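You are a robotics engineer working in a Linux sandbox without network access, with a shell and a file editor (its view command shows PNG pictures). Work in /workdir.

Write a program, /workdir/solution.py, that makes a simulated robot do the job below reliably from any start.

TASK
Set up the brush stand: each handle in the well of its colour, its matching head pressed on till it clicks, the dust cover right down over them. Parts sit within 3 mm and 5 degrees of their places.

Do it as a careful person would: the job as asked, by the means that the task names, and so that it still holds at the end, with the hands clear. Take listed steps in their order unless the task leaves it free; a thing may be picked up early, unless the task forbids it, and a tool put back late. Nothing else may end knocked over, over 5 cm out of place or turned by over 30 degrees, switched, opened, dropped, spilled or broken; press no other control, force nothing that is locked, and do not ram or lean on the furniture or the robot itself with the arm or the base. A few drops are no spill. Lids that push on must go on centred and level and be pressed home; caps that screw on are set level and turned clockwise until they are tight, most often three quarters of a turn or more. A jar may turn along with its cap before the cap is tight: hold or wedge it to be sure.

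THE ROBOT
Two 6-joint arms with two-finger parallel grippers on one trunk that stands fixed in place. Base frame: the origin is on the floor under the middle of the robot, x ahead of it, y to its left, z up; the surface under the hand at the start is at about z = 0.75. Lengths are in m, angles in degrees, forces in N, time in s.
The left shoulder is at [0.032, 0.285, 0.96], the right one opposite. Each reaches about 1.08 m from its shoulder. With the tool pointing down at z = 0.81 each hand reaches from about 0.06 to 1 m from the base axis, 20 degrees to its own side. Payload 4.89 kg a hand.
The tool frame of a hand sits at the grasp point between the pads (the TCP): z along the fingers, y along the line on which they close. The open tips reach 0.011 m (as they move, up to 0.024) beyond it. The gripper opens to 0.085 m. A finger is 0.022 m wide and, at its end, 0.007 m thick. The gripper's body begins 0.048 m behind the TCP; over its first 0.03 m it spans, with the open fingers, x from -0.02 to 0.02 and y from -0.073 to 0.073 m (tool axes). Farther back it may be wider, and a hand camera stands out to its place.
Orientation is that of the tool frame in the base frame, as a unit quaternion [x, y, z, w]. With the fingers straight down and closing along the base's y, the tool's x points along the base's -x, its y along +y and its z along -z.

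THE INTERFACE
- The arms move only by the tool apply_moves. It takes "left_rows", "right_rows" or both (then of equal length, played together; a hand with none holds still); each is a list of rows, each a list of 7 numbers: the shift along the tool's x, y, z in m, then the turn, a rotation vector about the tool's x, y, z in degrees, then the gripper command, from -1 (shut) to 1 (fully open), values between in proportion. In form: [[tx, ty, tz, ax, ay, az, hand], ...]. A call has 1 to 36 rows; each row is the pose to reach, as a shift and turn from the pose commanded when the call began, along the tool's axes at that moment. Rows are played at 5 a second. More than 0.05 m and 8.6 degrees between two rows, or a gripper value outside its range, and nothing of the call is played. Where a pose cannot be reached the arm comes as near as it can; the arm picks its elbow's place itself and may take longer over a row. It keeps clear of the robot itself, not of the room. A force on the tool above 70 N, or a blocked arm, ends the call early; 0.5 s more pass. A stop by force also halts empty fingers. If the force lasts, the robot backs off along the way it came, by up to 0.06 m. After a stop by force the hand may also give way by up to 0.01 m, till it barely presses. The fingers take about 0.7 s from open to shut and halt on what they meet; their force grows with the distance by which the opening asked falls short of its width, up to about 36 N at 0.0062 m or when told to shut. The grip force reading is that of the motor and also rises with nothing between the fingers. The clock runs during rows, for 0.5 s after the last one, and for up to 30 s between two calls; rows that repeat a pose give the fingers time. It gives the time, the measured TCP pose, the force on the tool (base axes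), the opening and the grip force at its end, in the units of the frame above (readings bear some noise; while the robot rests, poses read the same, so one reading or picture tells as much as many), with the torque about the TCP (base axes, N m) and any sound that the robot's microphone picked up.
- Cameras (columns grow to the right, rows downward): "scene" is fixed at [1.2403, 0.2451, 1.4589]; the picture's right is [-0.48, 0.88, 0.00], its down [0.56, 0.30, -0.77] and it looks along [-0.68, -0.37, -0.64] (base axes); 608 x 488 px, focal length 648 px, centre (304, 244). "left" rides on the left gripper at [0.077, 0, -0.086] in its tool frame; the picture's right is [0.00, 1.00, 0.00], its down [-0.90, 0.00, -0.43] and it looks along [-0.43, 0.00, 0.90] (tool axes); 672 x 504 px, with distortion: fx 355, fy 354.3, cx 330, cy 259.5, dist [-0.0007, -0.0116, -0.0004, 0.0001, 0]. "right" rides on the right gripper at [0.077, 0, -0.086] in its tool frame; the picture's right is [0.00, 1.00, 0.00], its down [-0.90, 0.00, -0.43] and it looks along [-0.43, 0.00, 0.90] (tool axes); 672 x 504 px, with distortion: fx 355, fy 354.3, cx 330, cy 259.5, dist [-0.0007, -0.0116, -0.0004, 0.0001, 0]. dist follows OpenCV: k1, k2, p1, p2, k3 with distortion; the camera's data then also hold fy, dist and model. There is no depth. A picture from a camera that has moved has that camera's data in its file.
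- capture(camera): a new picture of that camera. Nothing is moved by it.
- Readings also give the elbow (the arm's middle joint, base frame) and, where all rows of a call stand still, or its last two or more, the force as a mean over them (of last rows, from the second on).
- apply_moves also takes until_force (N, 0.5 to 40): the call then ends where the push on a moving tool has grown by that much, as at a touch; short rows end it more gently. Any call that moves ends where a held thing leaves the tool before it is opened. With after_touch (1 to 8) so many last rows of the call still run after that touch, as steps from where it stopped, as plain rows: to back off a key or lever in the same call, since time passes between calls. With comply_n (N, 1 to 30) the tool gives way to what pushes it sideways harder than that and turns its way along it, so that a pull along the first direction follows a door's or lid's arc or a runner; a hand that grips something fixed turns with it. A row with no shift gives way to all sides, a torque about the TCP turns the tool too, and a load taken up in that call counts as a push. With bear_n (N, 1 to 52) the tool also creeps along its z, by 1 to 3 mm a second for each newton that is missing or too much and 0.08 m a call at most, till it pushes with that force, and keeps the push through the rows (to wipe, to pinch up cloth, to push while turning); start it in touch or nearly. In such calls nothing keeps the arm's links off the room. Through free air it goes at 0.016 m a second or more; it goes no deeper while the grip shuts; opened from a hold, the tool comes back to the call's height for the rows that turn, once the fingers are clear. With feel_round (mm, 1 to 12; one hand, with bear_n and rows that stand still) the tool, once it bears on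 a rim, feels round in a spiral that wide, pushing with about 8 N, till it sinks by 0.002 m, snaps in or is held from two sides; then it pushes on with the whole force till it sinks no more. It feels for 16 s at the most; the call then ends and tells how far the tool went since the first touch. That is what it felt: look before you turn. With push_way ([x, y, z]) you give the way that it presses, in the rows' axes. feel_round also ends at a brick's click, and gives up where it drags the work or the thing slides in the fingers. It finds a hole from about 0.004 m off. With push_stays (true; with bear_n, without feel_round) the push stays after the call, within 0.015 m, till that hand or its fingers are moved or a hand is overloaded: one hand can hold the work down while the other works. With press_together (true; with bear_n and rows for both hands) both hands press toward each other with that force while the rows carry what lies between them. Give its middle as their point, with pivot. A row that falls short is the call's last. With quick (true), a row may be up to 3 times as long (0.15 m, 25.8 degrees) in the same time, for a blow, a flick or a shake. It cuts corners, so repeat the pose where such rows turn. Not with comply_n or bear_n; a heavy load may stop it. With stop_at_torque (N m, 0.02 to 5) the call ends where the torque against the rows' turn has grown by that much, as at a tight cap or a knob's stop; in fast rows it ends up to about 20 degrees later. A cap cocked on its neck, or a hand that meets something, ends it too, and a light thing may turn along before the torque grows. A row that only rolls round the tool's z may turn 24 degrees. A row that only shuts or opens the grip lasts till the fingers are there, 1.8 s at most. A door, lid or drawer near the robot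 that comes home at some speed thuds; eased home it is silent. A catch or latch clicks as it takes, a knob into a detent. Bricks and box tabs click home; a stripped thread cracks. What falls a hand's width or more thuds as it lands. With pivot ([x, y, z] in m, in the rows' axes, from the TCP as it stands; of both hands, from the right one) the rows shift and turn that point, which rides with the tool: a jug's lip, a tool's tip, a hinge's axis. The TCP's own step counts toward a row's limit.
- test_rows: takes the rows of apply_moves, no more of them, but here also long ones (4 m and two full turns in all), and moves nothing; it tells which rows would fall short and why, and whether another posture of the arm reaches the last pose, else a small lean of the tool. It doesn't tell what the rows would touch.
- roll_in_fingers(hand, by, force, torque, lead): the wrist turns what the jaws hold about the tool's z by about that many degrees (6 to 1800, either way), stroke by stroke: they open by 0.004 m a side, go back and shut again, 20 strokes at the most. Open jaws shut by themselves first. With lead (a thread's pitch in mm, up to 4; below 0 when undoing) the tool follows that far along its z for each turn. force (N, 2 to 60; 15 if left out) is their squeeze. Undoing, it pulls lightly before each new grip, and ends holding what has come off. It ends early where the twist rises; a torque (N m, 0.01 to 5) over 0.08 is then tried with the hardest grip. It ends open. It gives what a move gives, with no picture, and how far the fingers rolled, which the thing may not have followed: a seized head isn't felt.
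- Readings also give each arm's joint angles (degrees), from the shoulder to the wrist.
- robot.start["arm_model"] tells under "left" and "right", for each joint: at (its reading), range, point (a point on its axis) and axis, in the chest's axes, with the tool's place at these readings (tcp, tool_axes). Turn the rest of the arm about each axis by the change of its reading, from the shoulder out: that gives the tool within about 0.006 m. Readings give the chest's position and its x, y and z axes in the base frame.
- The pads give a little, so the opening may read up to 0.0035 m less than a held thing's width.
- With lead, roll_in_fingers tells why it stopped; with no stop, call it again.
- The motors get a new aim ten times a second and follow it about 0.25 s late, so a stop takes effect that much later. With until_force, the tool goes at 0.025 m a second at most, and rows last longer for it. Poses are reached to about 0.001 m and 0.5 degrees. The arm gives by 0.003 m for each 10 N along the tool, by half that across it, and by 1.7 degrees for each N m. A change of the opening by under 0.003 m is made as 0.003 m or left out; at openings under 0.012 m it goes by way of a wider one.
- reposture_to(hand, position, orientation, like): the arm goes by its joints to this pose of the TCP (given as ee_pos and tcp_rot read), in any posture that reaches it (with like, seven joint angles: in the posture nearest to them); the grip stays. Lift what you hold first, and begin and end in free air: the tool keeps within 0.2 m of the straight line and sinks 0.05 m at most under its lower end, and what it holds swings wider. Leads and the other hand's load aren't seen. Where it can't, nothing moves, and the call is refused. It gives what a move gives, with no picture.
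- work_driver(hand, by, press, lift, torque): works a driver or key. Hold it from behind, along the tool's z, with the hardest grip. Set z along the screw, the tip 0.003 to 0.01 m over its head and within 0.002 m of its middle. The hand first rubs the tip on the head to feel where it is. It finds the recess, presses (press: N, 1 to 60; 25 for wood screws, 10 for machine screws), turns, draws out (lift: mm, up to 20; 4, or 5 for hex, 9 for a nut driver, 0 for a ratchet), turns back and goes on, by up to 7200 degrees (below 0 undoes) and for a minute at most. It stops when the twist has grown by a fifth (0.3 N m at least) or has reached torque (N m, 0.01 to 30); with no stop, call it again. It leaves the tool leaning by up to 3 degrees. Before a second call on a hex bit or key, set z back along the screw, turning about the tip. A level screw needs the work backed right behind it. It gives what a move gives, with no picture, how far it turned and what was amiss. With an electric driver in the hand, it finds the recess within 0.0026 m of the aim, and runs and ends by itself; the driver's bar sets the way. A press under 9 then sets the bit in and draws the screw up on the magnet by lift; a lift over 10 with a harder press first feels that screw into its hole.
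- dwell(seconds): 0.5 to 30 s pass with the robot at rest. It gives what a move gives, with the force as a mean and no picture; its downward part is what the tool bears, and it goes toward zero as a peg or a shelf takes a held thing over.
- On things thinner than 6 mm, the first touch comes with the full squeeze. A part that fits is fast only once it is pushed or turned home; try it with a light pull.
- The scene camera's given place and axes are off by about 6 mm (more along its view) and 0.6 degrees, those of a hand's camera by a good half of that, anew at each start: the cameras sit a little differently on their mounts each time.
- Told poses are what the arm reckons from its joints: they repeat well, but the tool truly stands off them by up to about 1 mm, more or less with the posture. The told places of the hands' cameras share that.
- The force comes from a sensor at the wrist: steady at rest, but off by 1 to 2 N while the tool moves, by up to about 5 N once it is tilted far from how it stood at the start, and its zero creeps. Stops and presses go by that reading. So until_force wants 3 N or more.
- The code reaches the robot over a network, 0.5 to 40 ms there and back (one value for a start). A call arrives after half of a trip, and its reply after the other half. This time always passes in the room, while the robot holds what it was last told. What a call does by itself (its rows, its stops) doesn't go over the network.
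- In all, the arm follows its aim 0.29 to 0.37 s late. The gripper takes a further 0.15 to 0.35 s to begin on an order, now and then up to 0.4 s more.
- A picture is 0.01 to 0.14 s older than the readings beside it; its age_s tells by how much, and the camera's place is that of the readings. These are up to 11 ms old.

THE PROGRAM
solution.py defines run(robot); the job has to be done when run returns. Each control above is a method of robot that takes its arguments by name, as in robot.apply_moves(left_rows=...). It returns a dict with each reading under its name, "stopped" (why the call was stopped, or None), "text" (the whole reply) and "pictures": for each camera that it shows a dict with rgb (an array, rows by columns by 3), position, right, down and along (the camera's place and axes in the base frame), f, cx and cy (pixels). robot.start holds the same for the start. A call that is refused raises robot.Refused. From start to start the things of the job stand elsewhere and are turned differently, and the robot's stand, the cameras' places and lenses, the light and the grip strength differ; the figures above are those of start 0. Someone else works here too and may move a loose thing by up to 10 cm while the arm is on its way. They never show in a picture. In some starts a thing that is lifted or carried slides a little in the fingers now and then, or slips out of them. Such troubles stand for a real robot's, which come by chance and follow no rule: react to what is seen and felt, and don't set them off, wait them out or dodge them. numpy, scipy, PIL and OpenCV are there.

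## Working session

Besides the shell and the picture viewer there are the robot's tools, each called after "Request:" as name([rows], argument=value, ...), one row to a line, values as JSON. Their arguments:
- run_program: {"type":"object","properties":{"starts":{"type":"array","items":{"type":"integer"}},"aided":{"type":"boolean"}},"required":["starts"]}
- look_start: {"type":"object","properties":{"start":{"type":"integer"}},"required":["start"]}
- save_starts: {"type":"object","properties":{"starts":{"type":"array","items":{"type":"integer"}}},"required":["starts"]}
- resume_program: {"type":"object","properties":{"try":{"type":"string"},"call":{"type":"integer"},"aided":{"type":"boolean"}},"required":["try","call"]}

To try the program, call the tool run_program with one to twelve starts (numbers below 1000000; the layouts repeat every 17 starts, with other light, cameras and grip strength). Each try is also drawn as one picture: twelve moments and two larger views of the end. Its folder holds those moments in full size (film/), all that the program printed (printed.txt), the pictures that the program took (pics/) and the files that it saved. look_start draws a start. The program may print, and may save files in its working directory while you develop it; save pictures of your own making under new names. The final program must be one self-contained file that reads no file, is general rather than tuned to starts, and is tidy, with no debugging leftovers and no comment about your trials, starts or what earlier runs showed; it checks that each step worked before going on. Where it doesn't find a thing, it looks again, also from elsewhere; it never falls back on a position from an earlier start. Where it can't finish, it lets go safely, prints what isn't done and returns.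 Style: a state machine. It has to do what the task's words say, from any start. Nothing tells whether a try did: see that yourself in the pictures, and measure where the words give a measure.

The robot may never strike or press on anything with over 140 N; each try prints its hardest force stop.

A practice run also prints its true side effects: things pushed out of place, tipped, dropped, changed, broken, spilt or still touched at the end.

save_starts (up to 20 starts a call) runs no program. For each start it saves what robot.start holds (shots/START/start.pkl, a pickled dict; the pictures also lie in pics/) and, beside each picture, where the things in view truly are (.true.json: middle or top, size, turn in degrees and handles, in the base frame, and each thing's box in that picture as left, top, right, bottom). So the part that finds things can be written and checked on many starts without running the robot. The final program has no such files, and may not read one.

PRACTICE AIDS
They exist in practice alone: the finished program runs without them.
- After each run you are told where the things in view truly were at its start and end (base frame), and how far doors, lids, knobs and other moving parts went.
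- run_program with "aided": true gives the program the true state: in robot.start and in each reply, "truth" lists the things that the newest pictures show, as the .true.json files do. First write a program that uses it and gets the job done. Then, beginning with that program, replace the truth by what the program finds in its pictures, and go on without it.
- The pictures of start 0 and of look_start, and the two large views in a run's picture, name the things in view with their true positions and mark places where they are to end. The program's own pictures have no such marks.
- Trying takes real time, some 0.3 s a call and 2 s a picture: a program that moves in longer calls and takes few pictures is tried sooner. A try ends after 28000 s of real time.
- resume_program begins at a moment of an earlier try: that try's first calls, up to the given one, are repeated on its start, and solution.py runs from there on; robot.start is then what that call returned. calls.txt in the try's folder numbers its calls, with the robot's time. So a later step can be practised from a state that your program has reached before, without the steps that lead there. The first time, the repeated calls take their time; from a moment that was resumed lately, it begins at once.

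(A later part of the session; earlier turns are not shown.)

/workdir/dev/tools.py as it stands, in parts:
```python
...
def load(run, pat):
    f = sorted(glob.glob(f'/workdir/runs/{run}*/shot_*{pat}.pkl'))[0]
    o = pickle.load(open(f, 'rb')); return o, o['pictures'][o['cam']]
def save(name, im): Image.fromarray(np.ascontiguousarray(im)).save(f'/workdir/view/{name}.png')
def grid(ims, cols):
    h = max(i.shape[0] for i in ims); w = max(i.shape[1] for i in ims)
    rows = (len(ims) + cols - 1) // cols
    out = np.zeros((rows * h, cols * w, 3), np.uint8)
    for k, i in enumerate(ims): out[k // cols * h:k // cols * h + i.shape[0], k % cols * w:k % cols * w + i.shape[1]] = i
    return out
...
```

```bash
cd /workdir; cat dev/exp1.py; head -c 6000 all_truth.txt
```

```text
def run(robot):
    g = Rig(robot)
    by = {}
    for t in robot.start['truth']: by.setdefault(t['name'], []).append(t)
    pickle.dump(robot.start['truth'], open('truth.pkl', 'wb'))
    Z = np.array([0, 0, 1.0]); h = 'right'
    s = by['brush stand'][0]; stand = np.array(s['centre']) + [0.0002, -0.0004, 0.021]; a = np.radians(s['yaw'] - 0.38); e = np.array([np.cos(a), np.sin(a), 0])
    well = {c: stand + e * 0.038 * (2 - k) for k, c in enumerate(['blue', 'yellow', 'purple', 'teal', 'pink'])}
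    H = dict(zip(['purple', 'pink', 'yellow', 'blue', 'teal'], sorted([np.array(t['centre']) for t in by['brush handle']], key=lambda p: p[1])))
    heads = {c: np.array(by[n + ' brush head'][0]['centre']) for c, n in zip(['pink', 'teal', 'purple', 'yellow', 'blue'], ['powder', 'blusher', 'contour', 'blending', 'shader'])}
    g.quiet = True
    g.move('left', [0.5, 0.45, 1.08], tool_R(0, 10))
    for d, yaw, pit, tag in [(0.24, 0, 0, 'a'), (0.22, 0, 35, 'b'), (0.22, 55, 15, 'c'), (0.22, -45, 15, 'd')]:
        R = tool_R(yaw, pit); g.move(h, cam_at(stand, d, R, 8), R); g.snap(h, 'stand_' + tag)
    # bristle profile of the powder head
    R = tool_R(102, 0); c = heads['pink']
    g.move(h, [c[0], c[1], 0.92], R, width=0.045)
    for tip in [0.812, 0.80, 0.785]:
        g.move(h, [c[0], c[1], tip + 0.023], R, width=0.045, step=0.02)
        g.move(h, width=0.0, hold=6); g.show(h, tag=f'powder tip {tip} ')
        g.move(h, width=0.045, hold=3)
    g.move(h, [c[0], c[1], 0.93], R)
    for col in ['blue', 'pink']:
        R = tool_R(8, 35); gp = np.array([*H[col][:2], 0.818]); p = gp - 0.012 * R[:, 2]
        g.move(h, p - 0.07 * R[:, 2] + 0.06 * Z, R, width=0.024); g.move(h, p - 0.05 * R[:, 2], R); g.snap(h, 'prehandle_' + col)
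        g.move(h, p, R, step=0.015); g.move(h, p, R); g.move(h, width=0, hold=5); g.show(h, tag='handle ')
        g.snap(h, 'inhand0_' + col)
        g.move(h, p + 0.04 * Z, R, step=0.01); g.move(h, p + 0.11 * Z, R); g.show(h, tag='lifted ')
        R2 = tool_R(0, 35); q = np.array([*well[col][:2], 0.792 + 0.06]) - 0.012 * R2[:, 2]
        g.move(h, q + 0.07 * Z, R2); g.move(h, q + 0.008 * Z, R2); g.move(h, q + 0.004 * Z, R2); g.show(h, q + 0.004 * Z, R2, 'above well '); g.snap(h, 'abovewell_' + col)
        g.move(h, q - 0.045 * Z, R2, step=0.004, until_force=6); g.show(h, q, R2, 'down ')
        g.snap(h, 'inwell_' + col)
        g.move(h, width=0.022, hold=4); g.show(h, q, R2, 'open ')
        g.move(h, g.pose(h)[0] - 0.06 * R2[:, 2], R2, step=0.015); g.snap(h, 'placed_' + col)
        g.move(h, g.pose(h)[0] + 0.06 * Z, R2)
    for col in ['blue', 'pink']:
        R = tool_R(12, 55); gp = np.array([*heads[col][:2], 0.758 + 0.014]); p = gp - 0.016 * R[:, 2]
        g.move(h, p - 0.07 * R[:, 2] + 0.08 * Z, R, width=0.022); g.move(h, p - 0.05 * R[:, 2], R); g.snap(h, 'prehead_' + col)
        g.move(h, p, R, step=0.01, until_force=8); g.show(h, p, R, 'at head '); g.move(h, p, R); g.move(h, width=0, hold=5); g.show(h, tag='head ')
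        g.snap(h, 'headinhand0_' + col)
        g.move(h, p + 0.02 * Z, R, step=0.005); g.show(h, tag='off peg '); g.move(h, p + 0.13 * Z, R); g.snap(h, 'headinhand1_' + col)
        R2 = tool_R(0, 55); q = np.array([*well[col][:2], 0.85 + 0.014]) - 0.016 * R2[:, 2]
        g.move(h, q + 0.04 * Z, R2); g.move(h, q + 0.008 * Z, R2); g.move(h, q + 0.004 * Z, R2); g.show(h, q, R2, 'above spigot '); g.snap(h, 'abovespigot_' + col)
        g.move(h, q - 0.03 * Z, R2, step=0.002, until_force=4); g.show(h, q, R2, 'touch '); g.snap(h, 'touch_' + col)
        for k in range(9):
            g.move(h, g.pose(h)[0] - 0.001 * Z, R2, hold=1); g.show(h, q, R2, 'press ')
            if g.last[h + '_force'][2] > 32: break
        g.snap(h, 'pressed_' + col)
        g.move(h, g.pose(h)[0] + Z * g.last[h + '_force'][2] * 0.0002, R2); g.show(h, q, R2, 'relaxed ')
        g.move(h, width=0.022, hold=4)
        g.move(h, g.pose(h)[0] - 0.06 * R2[:, 2], R2, step=0.015); g.snap(h, 'headplaced_' + col)
        g.move(h, g.pose(h)[0] + 0.06 * Z, R2)
--- 0
[0.5289, 0.1856, 1.0527] [0.635, -0.3171, 1.0551] [1.2403 0.2451 1.4589] [-0.6775 -0.3691 -0.6362] 647.7
blending brush head  (0.708, -0.265, 0.781) [0.015, 0.015, 0.047] 102.0 0 [0.758, 0.805] slr
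blusher brush head   (0.743, -0.43, 0.785) [0.025, 0.025, 0.055] 102.0 0 [0.758, 0.813] slr
brush handle         (0.715, 0.224, 0.801) [0.013, 0.013, 0.087] 98.0 0 [0.758, 0.845] slr
brush handle         (0.721, 0.183, 0.801) [0.013, 0.013, 0.087] 98.0 0 [0.758, 0.845] slr
brush handle         (0.727, 0.141, 0.801) [0.013, 0.013, 0.087] 98.0 0 [0.758, 0.845] slr
brush handle         (0.733, 0.1, 0.801) [0.013, 0.013, 0.087] 98.0 0 [0.758, 0.845] slr
brush handle         (0.739, 0.058, 0.801) [0.013, 0.013, 0.087] 98.0 0 [0.758, 0.845] slr
brush head board     (0.726, -0.348, 0.758) [0.22, 0.06, 0.016] -78.0 0 [0.75, 0.766] slr
brush pot            (0.965, -0.275, 0.798) [0.08, 0.078, 0.095] -90.0 0 [0.75, 0.845] slr
brush stand          (0.846, -0.128, 0.771) [0.214, 0.07, 0.042] -91.0 0 [0.75, 0.792] slr
contour brush head   (0.726, -0.348, 0.782) [0.021, 0.021, 0.049] 102.0 0 [0.758, 0.807] slr
dust cover           (0.816, 0.154, 0.843) [0.204, 0.06, 0.17] 98.0 0 [0.758, 0.928] slr
handle board         (0.777, 0.148, 0.765) [0.235, 0.17, 0.03] -82.0 0 [0.75, 0.78] slr
powder brush head    (0.717, -0.306, 0.788) [0.031, 0.031, 0.06] 102.0 0 [0.758, 0.818] slr
shader brush head    (0.734, -0.389, 0.778) [0.014, 0.014, 0.041] 102.0 0 [0.758, 0.799] slr
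--- 1
[0.6228, 0.2666, 1.0895] [0.6622, -0.2826, 1.0455] [0.9463 0.6575 1.3489] [-0.2847 -0.7603 -0.5838] 579.3
blending brush head  (0.709, -0.191, 0.757) [0.015, 0.015, 0.047] -11.0 89 [0.749, 0.766] slr
blusher brush head   (0.793, -0.349, 0.785) [0.025, 0.025, 0.055] 90.0 0 [0.758, 0.813] slr
brush handle         (0.775, 0.139, 0.801) [0.013, 0.013, 0.087] 89.0 0 [0.758, 0.845] slr
brush handle         (0.776, 0.181, 0.801) [0.013, 0.013, 0.087] 89.0 0 [0.758, 0.845] slr
brush handle         (0.777, 0.223, 0.801) [0.013, 0.013, 0.087] 89.0 0 [0.758, 0.845] slr
brush handle         (0.778, 0.265, 0.801) [0.013, 0.013, 0.087] 89.0 0 [0.758, 0.845] slr
brush handle         (0.779, 0.307, 0.801) [0.013, 0.013, 0.087] 89.0 0 [0.758, 0.845] slr
brush head board     (0.793, -0.265, 0.758) [0.22, 0.06, 0.016] -90.0 0 [0.75, 0.766] slr
brush pot            (1.015, -0.175, 0.798) [0.08, 0.078, 0.095] -90.0 0 [0.75, 0.845] slr
brush stand          (0.895, -0.106, 0.771) [0.214, 0.07, 0.042] 98.0 0 [0.75, 0.792] slr
contour brush head   (0.793, -0.265, 0.782) [0.021, 0.021, 0.049] 90.0 0 [0.758, 0.807] slr
dust cover           (0.867, 0.221, 0.843) [0.204, 0.06, 0.17] 89.0 0 [0.758, 0.928] slr
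handle board         (0.827, 0.222, 0.765) [0.235, 0.17, 0.03] -91.0 0 [0.75, 0.78] slr
powder brush head    (0.793, -0.223, 0.788) [0.031, 0.031, 0.06] 90.0 0 [0.758, 0.818] slr
shader brush head    (0.753, -0.289, 0.757) [0.014, 0.014, 0.041] -165.0 95 [0.746, 0.768] slr
--- 2
[0.5273, 0.1909, 1.0549] [0.5529, -0.2658, 1.0146] [0.9099 0.5887 1.4006] [-0.281  -0.7322 -0.6204] 567.9
blending brush head  (0.807, -0.245, 0.757) [0.015, 0.015, 0.047] 93.0 89 [0.747, 0.768] slr
blusher brush head   (0.795, -0.503, 0.766) [0.025, 0.025, 0.055] -124.0 69 [0.742, 0.791] slr
brush handle         (0.744, 0.076, 0.801) [0.013, 0.013, 0.087] 88.0 0 [0.758, 0.845] slr
brush handle         (0.745, 0.118, 0.801) [0.013, 0.013, 0.087] 88.0 0 [0.758, 0.845] slr
brush handle         (0.747, 0.16, 0.801) [0.013, 0.013, 0.087] 88.0 0 [0.758, 0.845] slr
brush handle         (0.748, 0.202, 0.801) [0.013, 0.013, 0.087] 88.0 0 [0.758, 0.845] slr
brush handle         (0.75, 0.244, 0.801) [0.013, 0.013, 0.087] 88.0 0 [0.758, 0.845] slr
brush head board     (0.77, -0.375, 0.758) [0.22, 0.06, 0.016] -88.0 0 [0.75, 0.766] slr
brush stand          (0.898, -0.156, 0.771) [0.214, 0.07, 0.042] -94.0 0 [0.75, 0.792] slr
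contour brush head   (0.77, -0.375, 0.782) [0.021, 0.021, 0.049] 92.0 0 [0.758, 0.807] slr
dust cover           (0.837, 0.157, 0.843) [0.204, 0.06, 0.17] 88.0 0 [0.758, 0.928] slr
handle board         (0.797, 0.158, 0.765) [0.235, 0.17, 0.03] -92.0 0 [0.75, 0.78] slr
powder brush head    (0.769, -0.333, 0.788) [0.031, 0.031, 0.06] 92.0 0 [0.758, 0.818] slr
shader brush head    (0.782, -0.41, 0.765) [0.014, 0.014, 0.041] -13.0 95 [0.755, 0.774] slr
--- 3
[0.5384, 0.1547, 1.0858] [0.6523, -0.3292, 1.0147] [1.0026 0.5254 1.5207] [-0.3423 -0.5868 -0.7339] 582.0
blending brush head  (0.761, -0.19, 0.781) [0.015, 0.015, 0.047] 101.0 0 [0.758, 0.805] slr
blusher brush head   (0.793, -0.355, 0.785) [0.025, 0.025, 0.055] 101.0 0 [0.758, 0.813] slr
brush handle         (0.737, 0.139, 0.801) [0.013, 0.013, 0.087] 86.0 0 [0.758, 0.845] slr
brush handle         (0.74, 0.181, 0.801) [0.013, 0.013, 0.087] 86.0 0 [0.758, 0.845] slr
brush handle         (0.743, 0.223, 0.801) [0.013, 0.013, 0.087] 86.0 0 [0.758, 0.845] slr
brush handle         (0.746, 0.265, 0.801) [0.013, 0.013, 0.087] 86.0 0 [0.758, 0.845] slr
brush handle         (0.748, 0.307, 0.801) [0.013, 0.013, 0.087] 86.0 0 [0.758, 0.845] slr
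brush head board     (0.777, -0.272, 0.758) [0.22, 0.06, 0.016] -79.0 0 [0.75, 0.766] slr
brush stand          (0.892, -0.142, 0.771) [0.214, 0.07, 0.042] 98.0 0 [0.75, 0.792] slr
contour brush head   (0.777, -0.272, 0.782) [0.021, 0.021, 0.049] 101.0 0 [0.758, 0.807] slr
dust cover           (0.833, 0.217, 0.843) [0.204, 0.06, 0.17] 86.0 0 [0.758, 0.928] slr
eyebrow pencil cap   (0.855, -0.573, 0.755) [0.01, 0.01, 0.025] 54.0 90 [0.75, 0.76] slr
handle board         (0.793, 0.22, 0.765) [0.235, 0.17, 0.03] -94.0 0 [0.75, 0.78] slr
    {'name': 'pencil drawer', 'centre': [0.75, -0.559, 0.691], 'handles': [[0.622, -0.565, 0.705]], 'moves': 'slides', 'axis': [-1.0, 0.0, 0.0], 'now': 0.068, 'shut_open': [0.0, 0.19], 'box': [172, 100, 241, 181]}
powder brush head    (0.769, -0.231, 0.788) [0.031, 0.031, 0.06] 101.0 0 [0.758, 0.818] slr
shader brush head    (0.84, -0.337, 0.757) [0.014, 0.014, 0.041] 
```

```bash
cd /workdir; python3 - <<'E'
import re
txt=open('all_truth.txt').read().split('--- ')[1:]
for b in txt:
    L=b.split('\n'); n=L[0]
    out=[]
    hs=[l for l in L if l.startswith('brush handle')]
    for l in L:
        m=re.match(r'(.{20}) \((.*?)\) \[(.*?)\] (\S+) (\S+)',l)
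        if not m: continue
        name=m.group(1).strip(); c=m.group(2); yaw=m.group(4); tilt=int(m.group(5))
        if name in('brush stand','dust cover','brush head board'): out.append(f"{name.split()[-1]}({c.rsplit(',',1)[0]};{yaw[:-2]})")
        elif 'brush head' in name and tilt>0: out.append(f"*{name.split()[0]}({c};{yaw[:-2]},{tilt})")
    print(n,' '.join(out))
E
ls runs/004_start0 | head -50; ls shots/0 shots/0/pics
```

```text
0 board(0.726, -0.348;-78) stand(0.846, -0.128;-91) cover(0.816, 0.154;98)
1 *blending(0.709, -0.191, 0.757;-11,89) board(0.793, -0.265;-90) stand(0.895, -0.106;98) cover(0.867, 0.221;89) *shader(0.753, -0.289, 0.757;-165,95)
2 *blending(0.807, -0.245, 0.757;93,89) *blusher(0.795, -0.503, 0.766;-124,69) board(0.77, -0.375;-88) stand(0.898, -0.156;-94) cover(0.837, 0.157;88) *shader(0.782, -0.41, 0.765;-13,95)
3 board(0.777, -0.272;-79) stand(0.892, -0.142;98) cover(0.833, 0.217;86) *shader(0.84, -0.337, 0.757;129,95)
4 *blending(0.664, -0.047, 0.757;117,88) board(0.644, -0.202;-78) stand(0.752, 0.07;-86) cover(0.721, 0.376;99)
5 board(0.723, -0.39;-95) stand(0.801, -0.123;-84) cover(0.812, 0.147;87)
6 *blending(0.749, -0.147, 0.757;-173,89) board(0.796, -0.23;-89) stand(0.89, 0.022;-88) cover(0.88, 0.265;91) *shader(0.779, -0.267, 0.765;-87,95)
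7 *blusher(0.782, -0.455, 0.766;-48,104) board(0.743, -0.365;-90) stand(0.827, -0.209;-91) cover(0.794, 0.102;91) *shader(0.706, -0.392, 0.757;-150,95)
8 *blusher(0.713, -0.368, 0.767;11,67) board(0.667, -0.284;-89) stand(0.76, -0.023;-85) cover(0.754, 0.257;98)
9 *blusher(0.698, -0.446, 0.76;21,82) board(0.803, -0.318;-97) stand(0.867, -0.075;86) cover(0.865, 0.196;101)
10 board(0.696, -0.335;-102) stand(0.732, -0.059;-43) cover(0.765, 0.206;95)
11 *blending(0.826, -0.201, 0.757;20,89) *blusher(0.747, -0.422, 0.76;29,83) board(0.809, -0.3;-75) stand(0.865, -0.017;107) cover(0.832, 0.271;89) *powder(0.734, -0.277, 0.762;-94,79) *shader(0.775, -0.365, 0.757;81,95)
12 *blusher(0.827, -0.342, 0.766;-143,68) board(0.865, -0.266;-82) stand(0.89, -0.021;-91) cover(0.936, 0.263;86)
13 *blending(0.722, -0.2, 0.757;19,89) board(0.663, -0.331;-97) stand(0.783, -0.062;-93) cover(0.785, 0.199;83) *shader(0.729, -0.335, 0.757;149,95)
14 *blusher(0.823, -0.464, 0.76;137,82) board(0.795, -0.315;-106) stand(0.832, -0.09;-25) cover(0.875, 0.183;94) *shader(0.782, -0.391, 0.765;-160,95)
15 *blending(0.785, -0.26, 0.757;112,89) board(0.825, -0.406;-110) stand(0.881, -0.14;-89) cover(0.862, 0.174;107) *powder(0.808, -0.313, 0.768;-152,67)
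16 *blusher(0.763, -0.482, 0.767;-142,66) board(0.792, -0.377;-83) stand(0.901, -0.211;-92) cover(0.878, 0.129;84) *shader(0.817, -0.408, 0.766;-128,87)
calls.txt
film
film.png
pics
printed.txt
shot_000_right_surveyR.pkl
shot_001_right_heads_a.pkl
shot_002_right_heads_b.pkl
shot_003_right_heads_c.pkl
shot_004_right_stand_a.pkl
shot_005_right_stand_b.pkl
shot_006_right_stand_c.pkl
shot_007_right_stand_d.pkl
shot_008_right_stand_e.pkl
shot_009_left_surveyL.pkl
shot_010_left_cover_a.pkl
shot_011_left_cover_b.pkl
shot_012_left_handles_a.pkl
shot_013_left_handles_b.pkl
shot_014_left_lstand_a.pkl
shot_015_left_lstand_b.pkl
solution.py
truth.pkl
shots/0:
pics
start.pkl

shots/0/pics:
000_left.json
000_left.png
000_left.true.json
000_right.json
000_right.png
000_right.true.json
000_scene.json
000_scene.png
000_scene.true.json
```

View /workdir/start0/pics/000_scene.png

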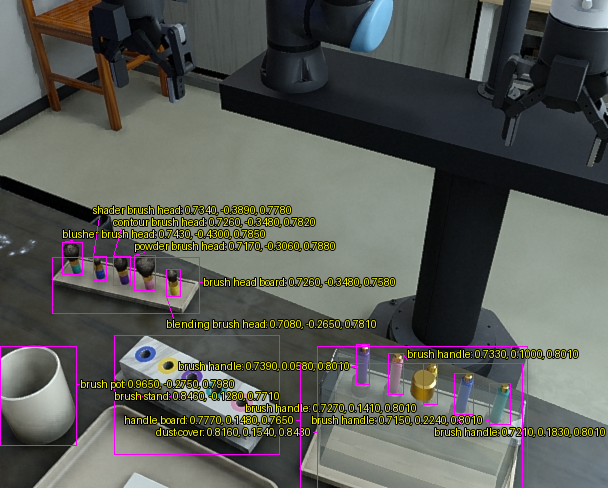

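```bash
cd /workdir/dev; python3 - <<'E'
from tools import *
ims=[]
for r in [0,2,6,8,11,16]:
    o,p=load(f'004_start{r}','right_surveyR'); ims.append(p['rgb'])
save('g1',grid(ims,3))
ims=[]
for r in [2,11,16]:
  for t in ['heads_a','heads_b','heads_c']:
    o,p=load(f'004_start{r}','right_'+t); ims.append(p['rgb'])
save('g2',grid(ims,3))
E
cat collect.py
```

```text
def run(robot):
    g = Rig(robot, quiet=True)
    by = {}
    for t in robot.start['truth']: by.setdefault(t['name'], []).append(t)
    pickle.dump(robot.start['truth'], open('truth.pkl', 'wb'))
    stand = np.array(by['brush stand'][0]['centre']) + [0, 0, 0.021]; hb = np.array(by['brush head board'][0]['centre'])
    hs = np.mean([t['centre'] for t in by['brush handle']], axis=0); cov = np.array(by['dust cover'][0]['centre']) + [0, 0, 0.07]
    def view(h, target, dist, yaw, pitch, tag, up=8):
        for dp in range(0, 60, 5):
            R = tool_R(yaw, pitch + dp); p = cam_at(target, dist, R, up)
            if ok(h, p, R):
                g.move(h, p, R); g.snap(h, tag); return
        print('no view', tag)
    g.move('left', [0.55, 0.40, 1.08], tool_R(0, 10))
    g.move('right', [0.72, -0.25, 1.08], tool_R(0, 0), width=0.085); g.snap('right', 'surveyR')
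    view('right', hb, 0.28, 0, -10, 'heads_a')
    view('right', hb, 0.26, 40, 25, 'heads_b')
    view('right', hb, 0.26, -40, 25, 'heads_c')
    g.move('right', stand + [-0.1, 0, 0.16], tool_R(0, 10))
    view('right', stand, 0.24, 0, 0, 'stand_a')
    view('right', stand, 0.22, 0, 35, 'stand_b')
    view('right', stand, 0.22, 55, 15, 'stand_c')
    view('right', stand, 0.22, -45, 15, 'stand_d')
    view('right', stand, 0.19, 10, 10, 'stand_e')
    g.move('right', [0.6, -0.35, 1.05], tool_R(0, 10))
    g.move('left', [0.72, 0.18, 1.10], tool_R(0, 0)); g.snap('left', 'surveyL')
    view('left', cov, 0.24, 0, 0, 'cover_a')
    view('left', cov, 0.24, -35, 25, 'cover_b')
    view('left', hs + [0, 0, 0.02], 0.22, 0, 30, 'handles_a')
    view('left', hs + [0, 0, 0.02], 0.24, -35, 30, 'handles_b')
    g.move('left', [0.65, 0.1, 1.05], tool_R(0, 10))
    g.move('left', stand + [-0.12, 0.02, 0.2], tool_R(0, 20))
    view('left', stand, 0.26, -10, 15, 'lstand_a')
    view('left', stand, 0.24, 30, 30, 'lstand_b')
```

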